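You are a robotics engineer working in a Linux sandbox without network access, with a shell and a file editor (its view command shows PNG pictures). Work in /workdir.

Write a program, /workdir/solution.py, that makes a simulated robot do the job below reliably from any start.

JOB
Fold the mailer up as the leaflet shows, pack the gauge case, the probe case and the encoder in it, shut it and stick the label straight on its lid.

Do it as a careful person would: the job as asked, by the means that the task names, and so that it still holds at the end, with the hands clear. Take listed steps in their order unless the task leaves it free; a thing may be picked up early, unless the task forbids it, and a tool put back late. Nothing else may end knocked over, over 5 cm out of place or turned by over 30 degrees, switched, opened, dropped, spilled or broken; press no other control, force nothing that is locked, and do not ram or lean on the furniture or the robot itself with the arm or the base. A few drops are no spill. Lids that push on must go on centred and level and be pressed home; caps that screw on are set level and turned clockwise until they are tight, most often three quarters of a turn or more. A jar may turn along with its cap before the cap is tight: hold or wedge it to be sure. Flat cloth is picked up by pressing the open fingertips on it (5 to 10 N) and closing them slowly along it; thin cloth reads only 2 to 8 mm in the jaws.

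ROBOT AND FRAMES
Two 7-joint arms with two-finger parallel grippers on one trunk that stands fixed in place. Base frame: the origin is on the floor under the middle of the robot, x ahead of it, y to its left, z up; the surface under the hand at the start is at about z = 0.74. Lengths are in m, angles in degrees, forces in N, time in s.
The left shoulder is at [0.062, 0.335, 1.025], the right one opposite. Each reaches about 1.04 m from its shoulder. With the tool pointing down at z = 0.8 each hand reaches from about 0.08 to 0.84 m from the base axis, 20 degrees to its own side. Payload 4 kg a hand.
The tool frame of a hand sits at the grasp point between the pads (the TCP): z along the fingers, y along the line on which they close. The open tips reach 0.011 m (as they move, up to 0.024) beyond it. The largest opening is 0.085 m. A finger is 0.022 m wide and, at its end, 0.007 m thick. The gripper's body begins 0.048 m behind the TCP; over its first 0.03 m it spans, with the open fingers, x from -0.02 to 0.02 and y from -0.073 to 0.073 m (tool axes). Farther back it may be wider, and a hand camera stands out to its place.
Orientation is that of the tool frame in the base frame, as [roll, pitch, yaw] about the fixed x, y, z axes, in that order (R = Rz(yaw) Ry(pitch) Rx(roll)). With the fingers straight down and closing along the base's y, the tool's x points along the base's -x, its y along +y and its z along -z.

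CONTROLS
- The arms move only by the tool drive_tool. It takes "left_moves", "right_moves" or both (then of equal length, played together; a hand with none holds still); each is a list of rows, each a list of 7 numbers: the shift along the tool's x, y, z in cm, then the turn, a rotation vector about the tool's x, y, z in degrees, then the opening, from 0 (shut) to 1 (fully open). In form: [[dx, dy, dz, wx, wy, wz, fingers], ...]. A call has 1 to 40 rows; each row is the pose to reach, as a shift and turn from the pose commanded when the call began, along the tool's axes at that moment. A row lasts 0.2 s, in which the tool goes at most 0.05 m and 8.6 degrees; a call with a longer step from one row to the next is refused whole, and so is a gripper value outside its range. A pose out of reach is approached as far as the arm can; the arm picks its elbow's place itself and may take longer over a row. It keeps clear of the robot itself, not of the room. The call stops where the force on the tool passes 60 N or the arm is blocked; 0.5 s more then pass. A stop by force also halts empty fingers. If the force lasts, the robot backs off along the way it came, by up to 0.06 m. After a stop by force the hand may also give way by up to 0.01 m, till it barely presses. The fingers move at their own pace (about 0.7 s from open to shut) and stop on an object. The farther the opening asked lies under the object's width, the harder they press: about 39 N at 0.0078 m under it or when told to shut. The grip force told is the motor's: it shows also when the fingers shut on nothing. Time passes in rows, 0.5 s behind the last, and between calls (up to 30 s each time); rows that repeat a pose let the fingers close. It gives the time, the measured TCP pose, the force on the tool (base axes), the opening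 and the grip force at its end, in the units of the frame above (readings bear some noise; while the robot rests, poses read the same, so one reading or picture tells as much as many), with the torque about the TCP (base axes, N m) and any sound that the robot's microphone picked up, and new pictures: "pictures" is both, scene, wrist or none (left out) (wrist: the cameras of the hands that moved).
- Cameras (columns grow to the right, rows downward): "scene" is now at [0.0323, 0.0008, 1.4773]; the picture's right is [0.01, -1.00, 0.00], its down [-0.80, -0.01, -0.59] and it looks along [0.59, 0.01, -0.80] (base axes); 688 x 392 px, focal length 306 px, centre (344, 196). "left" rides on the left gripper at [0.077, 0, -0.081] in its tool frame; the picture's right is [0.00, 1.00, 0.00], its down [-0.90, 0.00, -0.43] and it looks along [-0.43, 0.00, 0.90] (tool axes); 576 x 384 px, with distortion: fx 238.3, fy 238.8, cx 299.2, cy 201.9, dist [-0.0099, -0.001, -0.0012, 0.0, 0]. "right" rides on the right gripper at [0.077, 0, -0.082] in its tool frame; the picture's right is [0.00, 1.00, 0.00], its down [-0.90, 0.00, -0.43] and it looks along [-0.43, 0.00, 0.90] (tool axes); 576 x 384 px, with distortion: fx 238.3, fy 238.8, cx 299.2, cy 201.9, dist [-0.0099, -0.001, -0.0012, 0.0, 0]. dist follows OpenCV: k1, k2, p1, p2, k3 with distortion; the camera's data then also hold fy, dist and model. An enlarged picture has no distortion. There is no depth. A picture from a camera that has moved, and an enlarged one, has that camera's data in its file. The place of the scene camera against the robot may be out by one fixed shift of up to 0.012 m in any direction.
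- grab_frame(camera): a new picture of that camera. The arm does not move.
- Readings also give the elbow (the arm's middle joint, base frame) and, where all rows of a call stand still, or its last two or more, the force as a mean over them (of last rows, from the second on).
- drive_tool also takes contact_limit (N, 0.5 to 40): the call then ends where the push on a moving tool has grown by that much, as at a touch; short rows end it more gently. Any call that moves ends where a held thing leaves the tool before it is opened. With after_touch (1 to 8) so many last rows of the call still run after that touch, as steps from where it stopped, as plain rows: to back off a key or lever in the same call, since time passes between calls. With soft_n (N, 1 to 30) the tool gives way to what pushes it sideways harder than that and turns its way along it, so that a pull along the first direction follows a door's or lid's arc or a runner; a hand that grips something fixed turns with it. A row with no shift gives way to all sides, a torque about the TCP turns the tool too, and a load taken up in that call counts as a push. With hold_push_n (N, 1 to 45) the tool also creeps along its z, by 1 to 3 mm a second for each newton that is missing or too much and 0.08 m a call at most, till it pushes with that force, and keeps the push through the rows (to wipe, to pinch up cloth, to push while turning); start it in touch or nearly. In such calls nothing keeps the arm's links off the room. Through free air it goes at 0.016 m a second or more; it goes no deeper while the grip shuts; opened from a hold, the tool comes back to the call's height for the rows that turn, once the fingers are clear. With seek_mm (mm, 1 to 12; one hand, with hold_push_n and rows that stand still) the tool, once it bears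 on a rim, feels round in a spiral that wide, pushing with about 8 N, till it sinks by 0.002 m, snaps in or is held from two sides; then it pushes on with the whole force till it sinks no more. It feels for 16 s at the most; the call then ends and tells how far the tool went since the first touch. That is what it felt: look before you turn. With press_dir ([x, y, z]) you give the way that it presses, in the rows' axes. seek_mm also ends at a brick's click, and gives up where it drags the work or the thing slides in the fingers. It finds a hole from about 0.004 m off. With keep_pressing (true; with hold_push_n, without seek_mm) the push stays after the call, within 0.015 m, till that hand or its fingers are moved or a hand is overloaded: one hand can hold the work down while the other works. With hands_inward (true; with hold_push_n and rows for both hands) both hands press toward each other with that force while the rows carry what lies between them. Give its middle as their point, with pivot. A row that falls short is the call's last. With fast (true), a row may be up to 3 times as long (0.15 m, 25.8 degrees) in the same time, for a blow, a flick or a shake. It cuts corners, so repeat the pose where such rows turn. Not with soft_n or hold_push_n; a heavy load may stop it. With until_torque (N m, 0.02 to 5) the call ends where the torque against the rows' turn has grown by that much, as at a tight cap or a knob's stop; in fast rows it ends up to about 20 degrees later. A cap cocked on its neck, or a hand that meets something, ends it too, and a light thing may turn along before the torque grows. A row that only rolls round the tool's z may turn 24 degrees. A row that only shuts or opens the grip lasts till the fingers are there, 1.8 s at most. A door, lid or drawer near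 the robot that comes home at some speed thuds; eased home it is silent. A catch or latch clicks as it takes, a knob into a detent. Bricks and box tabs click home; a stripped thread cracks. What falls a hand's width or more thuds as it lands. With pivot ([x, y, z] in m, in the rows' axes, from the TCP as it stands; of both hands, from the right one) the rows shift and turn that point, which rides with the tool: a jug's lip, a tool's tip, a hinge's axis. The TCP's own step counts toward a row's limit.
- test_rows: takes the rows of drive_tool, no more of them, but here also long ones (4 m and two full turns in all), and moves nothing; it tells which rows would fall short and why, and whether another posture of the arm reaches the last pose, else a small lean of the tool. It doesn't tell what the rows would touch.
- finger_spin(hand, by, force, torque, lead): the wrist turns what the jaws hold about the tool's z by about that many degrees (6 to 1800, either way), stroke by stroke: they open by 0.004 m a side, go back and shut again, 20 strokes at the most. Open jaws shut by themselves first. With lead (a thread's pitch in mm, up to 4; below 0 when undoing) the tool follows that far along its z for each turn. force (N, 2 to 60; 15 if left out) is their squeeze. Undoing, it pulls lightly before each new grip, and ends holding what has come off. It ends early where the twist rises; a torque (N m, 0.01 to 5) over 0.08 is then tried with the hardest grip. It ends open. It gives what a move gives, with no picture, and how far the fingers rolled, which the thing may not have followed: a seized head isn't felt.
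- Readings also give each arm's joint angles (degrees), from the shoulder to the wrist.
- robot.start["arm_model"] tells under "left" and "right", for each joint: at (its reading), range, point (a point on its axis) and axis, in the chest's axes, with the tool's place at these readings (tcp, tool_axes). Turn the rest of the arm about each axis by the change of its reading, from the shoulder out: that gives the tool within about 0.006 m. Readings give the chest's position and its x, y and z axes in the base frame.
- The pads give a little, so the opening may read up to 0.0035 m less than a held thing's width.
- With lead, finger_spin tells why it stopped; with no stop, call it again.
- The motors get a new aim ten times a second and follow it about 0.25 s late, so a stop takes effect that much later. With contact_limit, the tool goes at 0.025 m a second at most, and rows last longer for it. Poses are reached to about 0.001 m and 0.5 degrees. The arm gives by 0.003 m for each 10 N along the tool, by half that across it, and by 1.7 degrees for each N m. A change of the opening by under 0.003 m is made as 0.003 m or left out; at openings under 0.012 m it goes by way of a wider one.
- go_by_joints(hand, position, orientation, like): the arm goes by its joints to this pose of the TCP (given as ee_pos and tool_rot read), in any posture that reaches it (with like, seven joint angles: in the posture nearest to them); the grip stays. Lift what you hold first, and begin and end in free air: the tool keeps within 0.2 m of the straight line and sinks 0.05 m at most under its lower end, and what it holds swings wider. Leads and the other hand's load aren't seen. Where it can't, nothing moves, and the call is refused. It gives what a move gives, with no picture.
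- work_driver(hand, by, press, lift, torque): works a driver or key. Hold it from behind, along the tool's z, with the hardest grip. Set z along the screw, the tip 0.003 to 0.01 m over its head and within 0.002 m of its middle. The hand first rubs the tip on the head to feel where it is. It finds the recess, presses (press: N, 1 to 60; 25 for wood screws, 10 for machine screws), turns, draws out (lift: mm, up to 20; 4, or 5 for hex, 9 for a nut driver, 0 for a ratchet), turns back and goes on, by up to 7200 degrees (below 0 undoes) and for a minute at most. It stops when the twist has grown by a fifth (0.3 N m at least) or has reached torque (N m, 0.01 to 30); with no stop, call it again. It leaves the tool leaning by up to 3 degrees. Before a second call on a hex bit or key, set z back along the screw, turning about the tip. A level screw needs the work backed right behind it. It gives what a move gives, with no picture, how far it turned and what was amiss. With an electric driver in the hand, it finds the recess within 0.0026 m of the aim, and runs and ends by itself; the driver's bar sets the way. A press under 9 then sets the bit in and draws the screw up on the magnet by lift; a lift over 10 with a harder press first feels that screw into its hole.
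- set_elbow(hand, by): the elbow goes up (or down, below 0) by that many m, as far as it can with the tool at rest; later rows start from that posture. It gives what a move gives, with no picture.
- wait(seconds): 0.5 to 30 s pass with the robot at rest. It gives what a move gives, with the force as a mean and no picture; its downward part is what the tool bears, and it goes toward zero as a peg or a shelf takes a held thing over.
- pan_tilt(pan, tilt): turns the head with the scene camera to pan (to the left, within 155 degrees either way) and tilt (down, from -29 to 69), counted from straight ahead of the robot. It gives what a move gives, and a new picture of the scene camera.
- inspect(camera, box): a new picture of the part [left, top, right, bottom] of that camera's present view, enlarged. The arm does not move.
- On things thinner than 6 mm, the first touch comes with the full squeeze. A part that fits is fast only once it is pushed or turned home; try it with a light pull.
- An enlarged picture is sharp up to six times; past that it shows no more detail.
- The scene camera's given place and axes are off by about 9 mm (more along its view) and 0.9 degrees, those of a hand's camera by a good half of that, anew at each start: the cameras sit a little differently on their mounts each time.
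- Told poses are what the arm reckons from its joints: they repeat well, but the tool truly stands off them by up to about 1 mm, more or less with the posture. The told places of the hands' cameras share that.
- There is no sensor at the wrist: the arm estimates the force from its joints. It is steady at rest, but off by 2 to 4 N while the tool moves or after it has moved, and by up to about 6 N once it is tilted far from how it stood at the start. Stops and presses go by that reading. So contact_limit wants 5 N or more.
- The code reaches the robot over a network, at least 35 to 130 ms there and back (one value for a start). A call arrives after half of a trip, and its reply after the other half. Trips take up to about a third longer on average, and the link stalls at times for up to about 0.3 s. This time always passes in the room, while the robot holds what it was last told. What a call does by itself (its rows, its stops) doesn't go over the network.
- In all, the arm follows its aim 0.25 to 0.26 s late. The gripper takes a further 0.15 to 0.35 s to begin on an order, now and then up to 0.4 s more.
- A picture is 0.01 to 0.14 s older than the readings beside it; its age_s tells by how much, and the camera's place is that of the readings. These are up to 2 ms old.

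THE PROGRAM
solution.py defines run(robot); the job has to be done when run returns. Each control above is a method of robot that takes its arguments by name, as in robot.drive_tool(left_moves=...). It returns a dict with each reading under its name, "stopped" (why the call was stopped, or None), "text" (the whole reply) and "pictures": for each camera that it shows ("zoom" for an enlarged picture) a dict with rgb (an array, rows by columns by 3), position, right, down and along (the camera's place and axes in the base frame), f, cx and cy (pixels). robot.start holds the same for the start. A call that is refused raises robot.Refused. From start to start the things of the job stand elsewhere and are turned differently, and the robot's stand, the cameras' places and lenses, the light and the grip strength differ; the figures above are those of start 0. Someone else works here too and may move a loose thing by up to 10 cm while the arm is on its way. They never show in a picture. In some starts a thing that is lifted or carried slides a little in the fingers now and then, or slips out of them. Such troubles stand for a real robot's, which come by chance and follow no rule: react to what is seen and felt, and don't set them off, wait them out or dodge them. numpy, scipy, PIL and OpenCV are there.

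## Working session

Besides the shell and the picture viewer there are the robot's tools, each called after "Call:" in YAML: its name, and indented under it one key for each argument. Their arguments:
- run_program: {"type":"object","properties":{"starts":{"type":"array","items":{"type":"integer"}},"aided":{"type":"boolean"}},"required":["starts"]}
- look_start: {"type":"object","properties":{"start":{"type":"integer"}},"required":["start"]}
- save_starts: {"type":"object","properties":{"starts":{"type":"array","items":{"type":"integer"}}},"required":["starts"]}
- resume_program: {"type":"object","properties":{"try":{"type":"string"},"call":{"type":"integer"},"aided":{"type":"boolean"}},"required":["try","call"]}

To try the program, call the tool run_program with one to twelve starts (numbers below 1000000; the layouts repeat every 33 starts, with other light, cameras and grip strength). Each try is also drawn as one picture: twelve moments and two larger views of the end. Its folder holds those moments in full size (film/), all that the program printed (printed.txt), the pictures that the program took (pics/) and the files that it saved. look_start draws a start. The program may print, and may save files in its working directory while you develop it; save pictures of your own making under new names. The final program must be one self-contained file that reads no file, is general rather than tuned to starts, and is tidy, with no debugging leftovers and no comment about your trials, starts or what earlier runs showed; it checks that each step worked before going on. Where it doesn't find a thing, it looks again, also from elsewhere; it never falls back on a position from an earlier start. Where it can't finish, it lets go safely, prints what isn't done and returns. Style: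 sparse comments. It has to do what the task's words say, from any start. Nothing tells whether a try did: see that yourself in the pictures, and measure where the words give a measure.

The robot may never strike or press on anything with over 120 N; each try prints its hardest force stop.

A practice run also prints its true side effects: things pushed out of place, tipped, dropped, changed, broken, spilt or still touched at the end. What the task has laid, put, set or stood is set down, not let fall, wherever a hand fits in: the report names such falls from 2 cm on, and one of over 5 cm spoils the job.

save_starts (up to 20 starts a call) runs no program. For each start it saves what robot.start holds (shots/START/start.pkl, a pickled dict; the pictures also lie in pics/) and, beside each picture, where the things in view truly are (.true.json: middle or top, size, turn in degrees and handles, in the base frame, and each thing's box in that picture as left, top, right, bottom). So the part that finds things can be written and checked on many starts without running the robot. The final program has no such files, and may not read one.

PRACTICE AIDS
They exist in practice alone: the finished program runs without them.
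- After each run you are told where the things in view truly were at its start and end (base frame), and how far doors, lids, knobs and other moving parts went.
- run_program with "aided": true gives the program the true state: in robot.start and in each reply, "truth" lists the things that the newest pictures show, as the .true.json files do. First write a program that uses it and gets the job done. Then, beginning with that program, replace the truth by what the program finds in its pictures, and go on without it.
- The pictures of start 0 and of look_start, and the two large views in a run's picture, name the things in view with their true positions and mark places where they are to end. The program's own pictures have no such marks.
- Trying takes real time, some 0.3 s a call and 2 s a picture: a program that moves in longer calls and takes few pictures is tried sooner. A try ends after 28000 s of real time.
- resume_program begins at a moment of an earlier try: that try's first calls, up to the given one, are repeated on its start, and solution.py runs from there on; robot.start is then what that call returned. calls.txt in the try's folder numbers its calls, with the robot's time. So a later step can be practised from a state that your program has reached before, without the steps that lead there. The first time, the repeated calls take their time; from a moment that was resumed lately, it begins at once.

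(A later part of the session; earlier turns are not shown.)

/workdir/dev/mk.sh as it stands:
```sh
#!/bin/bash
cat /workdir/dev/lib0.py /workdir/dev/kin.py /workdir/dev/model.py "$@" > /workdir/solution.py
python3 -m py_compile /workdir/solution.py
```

Call:
resume_program:
  try: "043_start9"
  call: 414
  aided: true

```text
start 9: the program ran to its end; ended at 632 s after 28 calls; force stops 0; side effects: pk label feed tipped; pk label is still touched; picture: runs/045_start9/film.png
truly, at the start (base frame, m): mailer middle [0.535, 0.012, 0.741], turned -88.0 degrees; gauge case middle [0.569, 0.414, 0.748], turned -107.0 degrees; mailer inside top [0.539, 0.012, 0.743], turned -88.0 degrees; probe case middle [0.703, 0.259, 0.748], turned -161.0 degrees; encoder middle [0.857, 0.192, 0.748], turned 159.0 degrees; label middle [0.756, -0.344, 0.815], turned -51.0 degrees; mailer right front ear middle [0.438, -0.128, 0.741], turned to -0.0 degrees (shut 90.0, open 0.0); mailer left front ear middle [0.427, 0.142, 0.741], turned to -0.0 degrees (shut 90.0, open 0.0); mailer right wall top middle [0.543, -0.175, 0.741], turned to 0.0 degrees (shut 90.0, open 0.0); mailer right outer wall middle [0.541, -0.134, 0.741], turned to -0.0 degrees (shut 90.0, open 0.0); mailer right inner wall middle [0.545, -0.215, 0.741], turned to 0.0 degrees (shut 90.0, open 0.0); mailer left wall top middle [0.527, 0.198, 0.741], turned to 0.0 degrees (shut 90.0, open 0.0); mailer left inner wall middle [0.525, 0.239, 0.741], turned to 0.0 degrees (shut 90.0, open 0.0); mailer left outer wall middle [0.529, 0.157, 0.741], turned to -0.0 degrees (shut 90.0, open 0.0); mailer front wall middle [0.431, 0.007, 0.741], turned to 0.0 degrees (shut 90.0, open 0.0);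 mailer right back ear middle [0.643, -0.119, 0.741], turned to 0.0 degrees (shut 90.0, open 0.0)
truly, at the end (base frame, m): gauge case middle [0.569, 0.414, 0.748], turned -107.0 degrees; probe case middle [0.703, 0.259, 0.748], turned -161.0 degrees; encoder middle [0.857, 0.192, 0.748], turned 159.0 degrees; label middle [0.75, -0.359, 0.856], turned -51.0 degrees; label feeder middle [0.752, -0.357, 0.806], turned -51.0 degrees; mailer left wall top middle [0.525, 0.122, 0.816], turned to 92.2 degrees (shut 90.0, open 0.0); mailer left front ear middle [0.488, 0.121, 0.778], turned to 89.6 degrees (shut 90.0, open 0.0); mailer left outer wall middle [0.525, 0.125, 0.779], turned to 89.7 degrees (shut 90.0, open 0.0); mailer left lid wing middle [0.526, 0.112, 0.786], turned to 92.5 degrees (shut 90.0, open 0.0); mailer left inner wall middle [0.525, 0.118, 0.779], turned to 87.3 degrees (shut 90.0, open 0.0); mailer lid middle [0.527, 0.016, 0.814], turned to 91.0 degrees (shut 90.0, open 0.0); mailer right wall top middle [0.528, -0.089, 0.817], turned to 88.8 degrees (shut 90.0, open 0.0); mailer front wall middle [0.46, 0.015, 0.779], turned to 89.3 degrees (shut 90.0, open 0.0); mailer tuck flap middle [0.463, 0.015, 0.778], turned to 88.7 degrees (shut 90.0, open 0.0); mailer right inner wall middle [0.528, -0.085, 0.78], turned to 90.7 degrees (shut 90.0, open 0.0); mailer back wall middle [0.592, 0.017, 0.779], turned to 91.0 degrees (shut 90.0, open 0.0)
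truly, parts that move: mailer right front ear turns from 90 (shut) to 0 (open) degrees: -0 at the start, -0 to 89.6 on the way, 89.6 at the end; mailer left front ear turns from 90 (shut) to 0 (open) degrees: -0 at the start, -0 to 89.6 on the way, 89.6 at the end; mailer right wall top turns from 90 (shut) to 0 (open) degrees: 0 at the start, 0 to 88.8 on the way, 88.8 at the end; mailer right outer wall turns from 90 (shut) to 0 (open) degrees: -0 at the start, -0 to 89.6 on the way, 89.6 at the end; mailer right inner wall turns from 90 (shut) to 0 (open) degrees: 0 at the start, 0 to 90.7 on the way, 90.7 at the end; mailer left wall top turns from 90 (shut) to 0 (open) degrees: 0 at the start, 0 to 92.2 on the way, 92.2 at the end; mailer left inner wall turns from 90 (shut) to 0 (open) degrees: 0 at the start, 0 to 87.3 on the way, 87.3 at the end; mailer left outer wall turns from 90 (shut) to 0 (open) degrees: -0 at the start, -0 to 89.7 on the way, 89.7 at the end
  resume t603  [0, 0] None  liw=87 llw=92 lid=91 rlw=91 tf=89
   > r by joints 0.0 1.5 
  in gap 23.9 [-2.0, 1.0, 1.0] ([0.0, 0.0, 75.0], [0.1, 0.1, 0.0], -51.0, 0, [0.814, 0.816])
  shut gap 0.4 [-2.0, 1.0, 5.0] ([0.0, 0.0, 79.0], [0.1, 0.1, 0.0], -51.0, 0, [0.814, 0.824])
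  85 gap 0.4 [3.0, 2.0, -6.0] ([0.0, 0.0, 80.0], [0.1, 0.1, 0.0], -51.0, 0, [0.814, 0.825])
  100 gap 0.7 [2.0, 4.0, -16.0] ([-1.0, -0.0, 85.0], [0.1, 0.1, 0.0], -51.0, 3, [0.817, 0.833])
  120 gap 0.7 [0.0, 3.0, -15.0] ([-2.0, 3.0, 98.0], [0.1, 0.1, 0.0], -51.0, 16, [0.824, 0.853])
  160 gap 3.6 [-2.0, 1.0, -18.0] ([7.0, -15.0, 115.0], [0.1, 0.1, 0.0], -51.0, 37, [0.825, 0.885])
```

View /workdir/runs/045_start9/shots.png

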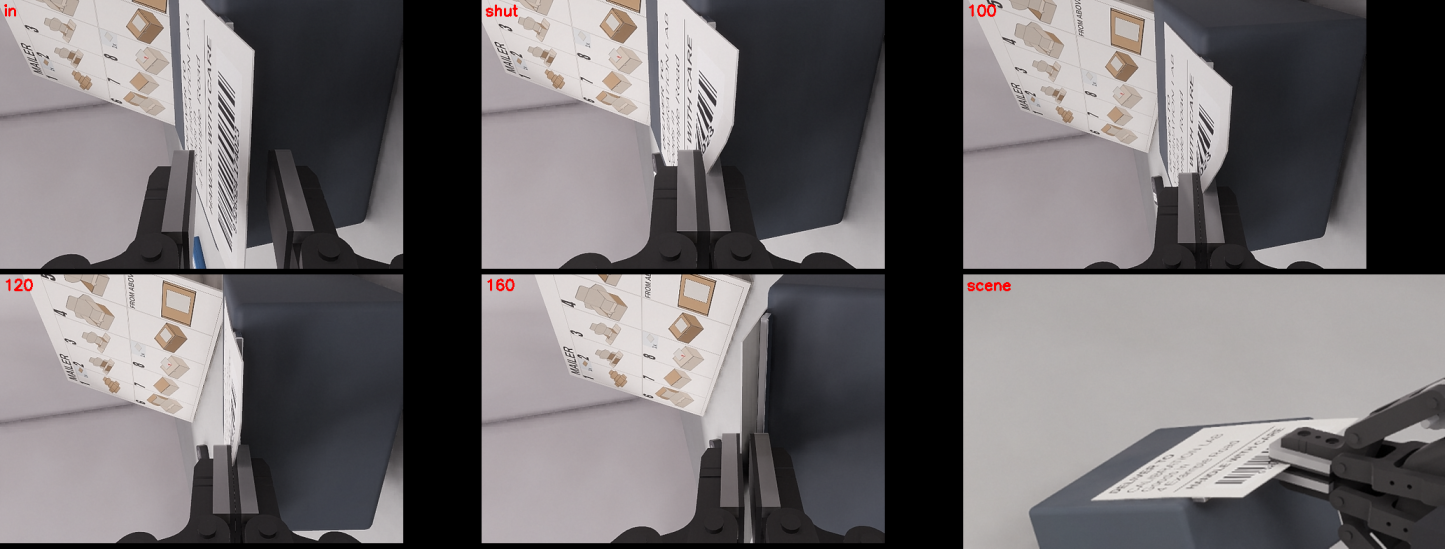

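```bash
cd /workdir; ls src; wc -l src/*; cat src/mk.sh
```

```text
a_head.py
b_arm.py
c_model.py
d_fold.py
dev.py
mk.sh
t1.py
   86 src/a_head.py
  209 src/b_arm.py
   55 src/c_model.py
  295 src/d_fold.py
   52 src/dev.py
    2 src/mk.sh
   15 src/t1.py
  714 total
#!/bin/bash
cd /workdir/src; cat a_head.py b_arm.py c_model.py dev.py "$@" > /workdir/solution.py; python3 -m py_compile /workdir/solution.py
```

```bash
cd /workdir; cat src/a_head.py src/b_arm.py
```

```text
"""Fold a roll-end mailer, pack three things in it, shut it and label it.

Base-frame lengths are in metres. Lengths in the mailer's own frame are in millimetres:
X to its right, Y toward its lid, Z up from the table.
"""
import re

import cv2
import numpy as np
from scipy.optimize import least_squares
from scipy.spatial.transform import Rotation

TABLE = 0.74
TIP = 24.0
X, Y, Z = np.eye(3)
HAND = {-1: 'left', 1: 'right'}


class Failed(Exception):
    """A step that could not be completed."""


def sin(degrees):
    return np.sin(np.radians(degrees))


def cos(degrees):
    return np.cos(np.radians(degrees))


def unit(v):
    return np.asarray(v, float) / np.linalg.norm(v)


def wrap(degrees, period=360):
    return (degrees + period / 2) % period - period / 2


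def heading(v):
    return np.degrees(np.arctan2(v[1], v[0]))


def turn(axis, degrees):
    return Rotation.from_rotvec(unit(axis) * degrees, degrees=True).as_matrix()


def aim(z, x):
    """Tool axes with the fingers along z and the camera's side toward x."""
    z = unit(z)
    y = unit(np.cross(z, x))
    return np.column_stack([np.cross(y, z), y, z])


def lean(x, y, camera):
    """Tool axes with the wrist leaning by x degrees toward +X and by y toward +Y."""
    return aim([-np.tan(np.radians(x)), -np.tan(np.radians(y)), -1], camera)


def tip_reach(gap):
    """How far the fingertips stand beyond the TCP at this opening, in mm."""
    return np.sqrt(57.5 ** 2 - (gap / 2 - 5.6) ** 2) - 33.2


def between(a, b, count):
    """count poses (position, axes, opening) that lead evenly from a to b."""
    swing = Rotation.from_matrix(a[1].T @ b[1]).as_rotvec()
    return [(a[0] + (b[0] - a[0]) * t, a[1] @ Rotation.from_rotvec(swing * t).as_matrix(), a[2] + (b[2] - a[2]) * t)
            for t in np.arange(1, count + 1) / count]


def rows_needed(a, b, step, swing):
    angle = np.degrees(Rotation.from_matrix(a[1].T @ b[1]).magnitude())
    return max(1, int(np.ceil(max(np.linalg.norm(b[0] - a[0]) / step, angle / swing) - 1e-6)))


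def densify(path, step=0.03, swing=10):
    poses = [path[0]]
    for pose in path[1:]:
        poses += between(poses[-1], pose, rows_needed(poses[-1], pose, step, swing))
    return poses


def shifted(pose, by=0, grip=None):
    return pose[0] + by, pose[1], pose[2] if grip is None else grip


class Chain:
    """Kinematics of one arm in the base frame, for choosing postures."""

    def __init__(self, start, hand):
        model = start['arm_model'][hand]
        chest, origin = np.array(start['chest axes']).T, np.array(start['chest position'])
        self.q0, self.limits = np.radians(model['at']), np.radians(model['range'])
        self.points = np.array(model['point']) @ chest.T + origin
        self.axes = np.array([unit(chest @ axis) for axis in model['axis']])
        self.tcp = chest @ model['tcp'] + origin
        self.tool = Rotation.from_matrix(chest @ np.array(model['tool_axes']).T).as_matrix()
        self.shoulder = self.points[1]
        self.side = np.sign(self.shoulder[1])

    def forward(self, q):
        R, t = np.tile(np.eye(3), (len(q), 1, 1)), np.zeros((len(q), 3))
        points, axes = [], []
        for point, axis, change in zip(self.points, self.axes, (q - self.q0).T):
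            points.append(R @ point + t)
            axes.append(R @ axis)
            R = R @ Rotation.from_rotvec(np.outer(change, axis)).as_matrix()
            t = points[-1] - R @ point
        return R @ self.tcp + t, R @ self.tool, np.stack(points, 1), np.stack(axes, 1)

    def solve(self, q, pose, rounds):
        for _ in range(rounds):
            p, R, points, axes = self.forward(q)
            error = np.hstack([pose[0] - p, 0.25 * Rotation.from_matrix(pose[1] @ R.transpose(0, 2, 1)).as_rotvec()])
            J = np.concatenate([np.cross(axes, p[:, None] - points), 0.25 * axes], 2)
            dq = (J @ np.linalg.solve(J.transpose(0, 2, 1) @ J + 1e-4 * np.eye(6), error[..., None]))[..., 0]
            q = q + dq / np.maximum(1, np.abs(dq).max(1, keepdims=True) / 0.4)
        p, R, points, _ = self.forward(q)
        return q, np.linalg.norm(pose[0] - p, axis=1) + 0.1 * np.linalg.norm(R - pose[1], axis=(1, 2)), points[:, 3]

    def strain(self, q, elbow):
        """How near postures are to joint limits, a straight wrist or an awkward elbow."""
        def over(v):
            return np.maximum(v, 0) ** 2
        room = np.degrees(np.minimum(q - self.limits[:, 0], self.limits[:, 1] - q))
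        out = elbow[:, 1] * self.side
        return (2 * over(1 - room / [20, 20, 20, 20, 20, 10, 20]).sum(1) + 2 * over(1 - np.abs(q[:, 5]) / 0.44)
                + over((out - (0.40 if self.side > 0 else 0.60)) / 0.04) + over((0.2 - out) / 0.05)
                + over((1.10 - elbow[:, 2]) / 0.06) + 0.1 * (q[:, 2] + 0.3) ** 2 + 0.02 * q[:, 4] ** 2)

    def track(self, q, path):
        """The worst strain along a path from each of the postures q, and the postures at its end."""
        worst = np.zeros(len(q))
        for pose in densify(path):
            q, miss, elbow = self.solve(q, pose, 3)
            worst = np.maximum(worst, self.strain(q, elbow) + 1000 * np.maximum(miss - 0.001, 0))
        return worst, q

    def postures(self, pose):
        swing = -self.side * np.radians(heading(pose[0] - self.shoulder))
        q = np.array([[swing + 0.7 * w, 0.8, w, 1.4, a, b, c] for w in np.arange(-1.5, 1.1, 0.3)
                      for a, b in ((0, 1), (0, -1), (1.5, 1), (-1.5, 1)) for c in (-1.6, 1.6)])
        q, miss, _ = self.solve(q, pose, 20)
        q = wrap(q[miss < 0.002], 2 * np.pi)
        flipped = q * [1, 1, 1, 1, 1, -1, 1]
        flipped[:, [4, 6]] -= np.pi * np.sign(q[:, [4, 6]])
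        q = np.vstack([q, flipped])
        return q[((q > self.limits[:, 0]) & (q < self.limits[:, 1])).all(1)]

    def best(self, path):
        """The least strain with which a path can be followed, and the posture to begin it in."""
        q = self.postures(path[0])
        if not len(q):
            return np.inf, None
        worst, _ = self.track(q, path)
        return worst.min(), q[worst.argmin()]

    def within_reach(self, pose):
        """The pose, drawn level toward the shoulder until the wrist reaches it."""
        arm = pose[0] - 0.31 * pose[1][:, 2] - self.shoulder
        spare = np.sqrt(max(0.69 ** 2 - arm[2] ** 2, 0)) - np.hypot(*arm[:2])
        return shifted(pose, min(spare, 0) * unit(arm * [1, 1, 0]))


class Rig:
    """The robot, moved through absolute poses (position, axes, opening)."""

    def __init__(self, robot):
        self.robot = robot
        self.state = dict(robot.start)
        self.chain = {hand: Chain(robot.start, hand) for hand in HAND.values()}
        self.aimed = {hand: (*self.measured(hand), min(1.0, self.gap(hand) / 85)) for hand in HAND.values()}
        self.clicks = 0

    def measured(self, hand):
        angles = self.state[hand + '_tool_rot']
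        return np.array(self.state[hand + '_ee_pos']), Rotation.from_euler('xyz', angles, degrees=True).as_matrix()

    def force(self, hand):
        return np.array(self.state[hand + '_wrist_force'])

    def gap(self, hand):
        return 1000 * self.state[hand + '_finger_gap']

    def call(self, control, **arguments):
        reply = getattr(self.robot, control)(**arguments)
        self.state.update(reply)
        self.clicks += str(reply.get('heard')).count('click')
        if reply.get('heard'): TRACE(self, 'sound', reply['heard'])
        return reply

    def resync(self, hand):
        self.aimed[hand] = (*self.measured(hand), self.aimed[hand][2])

    def move(self, paths, step=0.03, swing=8.0, dwell=0, **options):
        """Play {hand: poses} together; returns why the motion was stopped, or None."""
        rows = {hand: [self.aimed[hand]] for hand in paths}
        for keys in zip(*paths.values()):
            count = max(rows_needed(rows[hand][-1], key, step, swing) for hand, key in zip(paths, keys))
            for hand, key in zip(paths, keys):
                rows[hand] += between(rows[hand][-1], key, count)
        rows = {hand: poses[1:] + poses[-1:] * dwell for hand, poses in rows.items()}
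        while any(rows.values()):
            for hand, poses in rows.items():
                p0, R0, _ = self.aimed[hand]
                options[hand + '_moves'] = [
                    [*(100 * R0.T @ (p - p0)).tolist(), *Rotation.from_matrix(R0.T @ R).as_rotvec(degrees=True).tolist(),
                     float(np.clip(grip, 0, 1))] for p, R, grip in poses[:40]]
            stopped = self.call('drive_tool', **options)['stopped']
            slipped = stopped and 'left the tool' in stopped and re.search(r'row (\d+)', stopped)
            done = max(1, int(slipped.group(1))) if slipped else 40
            for hand, poses in rows.items():
                self.aimed[hand] = poses[:done][-1]
                if stopped or 'hold_push_n' in options or np.linalg.norm(self.measured(hand)[0] - self.aimed[hand][0]) > 0.03:
                    self.resync(hand)
                    TRACE(self, hand, stopped, poses[:done][-1])
                rows[hand] = poses[done:]
            if stopped and not slipped:
                return stopped
            for hand, poses in rows.items():
                if poses and rows_needed(self.aimed[hand], poses[0], 0.049, 8.5) > 1:
                    return 'fell short'
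        return None

    def go(self, hand, *path, **options):
        return self.move({hand: path}, **options)

    def grip(self, hand, opening, dwell=1):
        self.go(hand, shifted(self.aimed[hand], grip=opening), dwell=dwell)

    def rise(self, hand, height):
        pose = self.aimed[hand]
        return self.chain[hand].within_reach(shifted(pose, max(0, height - pose[0][2]) * Z))

    def approach(self, hand, path, height=0.93, via=()):
        """Bring the hand from above to the first pose of a path, in a posture that suits all of it."""
        chain = self.chain[hand]
        top = chain.within_reach(shifted(path[0], max(0, height - path[0][0][2]) * Z))
        up = self.rise(hand, height)
        least, _ = chain.best(path)
        if least > 30:
            raise Failed(f'the {hand} arm cannot reach its work')
        q = np.radians([self.state[hand + '_joint angles']])
        for route in self.routes(up, top, via):
            if chain.track(q, [self.aimed[hand], *route, *path])[0][0] < least + 0.5:
                TRACE(self, hand, 'direct %.1f' % least)
                return self.travel(hand, *route, path[0])
        rest = chain.within_reach((np.array([0.50, 0.27 * chain.side, 1.02]), top[1], top[2]))
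        cost, q = chain.best([rest, *via, top, *path])
        TRACE(self, hand, 'by joints %.1f %.1f' % (least, cost))
        if cost > 30:
            raise Failed(f'the {hand} arm cannot reach its work')
        self.travel(hand, up, chain.within_reach((rest[0], *up[1:])))
        self.call('go_by_joints', hand=hand, position=rest[0].tolist(), like=np.degrees(q).tolist(),
                  orientation=Rotation.from_matrix(rest[1]).as_euler('xyz', degrees=True).tolist())
        self.resync(hand)
        self.travel(hand, rest, *via, top, path[0])

    @staticmethod
    def routes(up, top, via):
        """Ways from one raised pose to another, with the wrist turning either way round."""
        yield [up, *via, top]
        first = via[0] if via else top
        twist = wrap(heading(first[1][:, 0]) - heading(up[1][:, 0]))
        twist -= 360 * np.sign(twist)
        if abs(twist) < 280:
            level = first[1].T @ turn(Z, twist) @ up[1]
            tilt = Rotation.from_matrix(level).as_rotvec()
            yield [up, *((up[0] + (first[0] - up[0]) * t,
                          turn(Z, twist * (t - 1)) @ first[1] @ Rotation.from_rotvec(tilt * (1 - t)).as_matrix(), first[2])
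                         for t in (0.25, 0.5, 0.75)), *via, top]

    def travel(self, hand, *path):
        """Move through free air, and make sure that the hand got there."""
        stopped = self.go(hand, *path, step=0.045)
        if not stopped and np.linalg.norm(self.measured(hand)[0] - path[-1][0]) > 0.003:
            TRACE(self, hand, 'travel missed', path[-1])
            self.resync(hand)
            stopped = self.go(hand, path[-1])
        if stopped or np.linalg.norm(self.measured(hand)[0] - path[-1][0]) > 0.006:
            raise Failed(f'the {hand} arm did not get through ({stopped})')

    def downward(self, hand):
        """The way to drive a hand for a plumb push. The slant makes up for the way the arm gives."""
        return 0.27 * unit((self.chain[hand].shoulder - self.aimed[hand][0]) * [1, 1, 0]) - Z

    def press(self, hand, newtons, deepest=0.028):
        """Bear down from where the hand touches."""
        slant, depth, more = self.downward(hand), 0, newtons / 2200
        while more > 0.001:
            self.go(hand, shifted(self.aimed[hand], more * slant), step=0.005)
            depth += more
            more = min((newtons - self.force(hand)[2]) / 1800, deepest - depth)
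        return depth * slant
```

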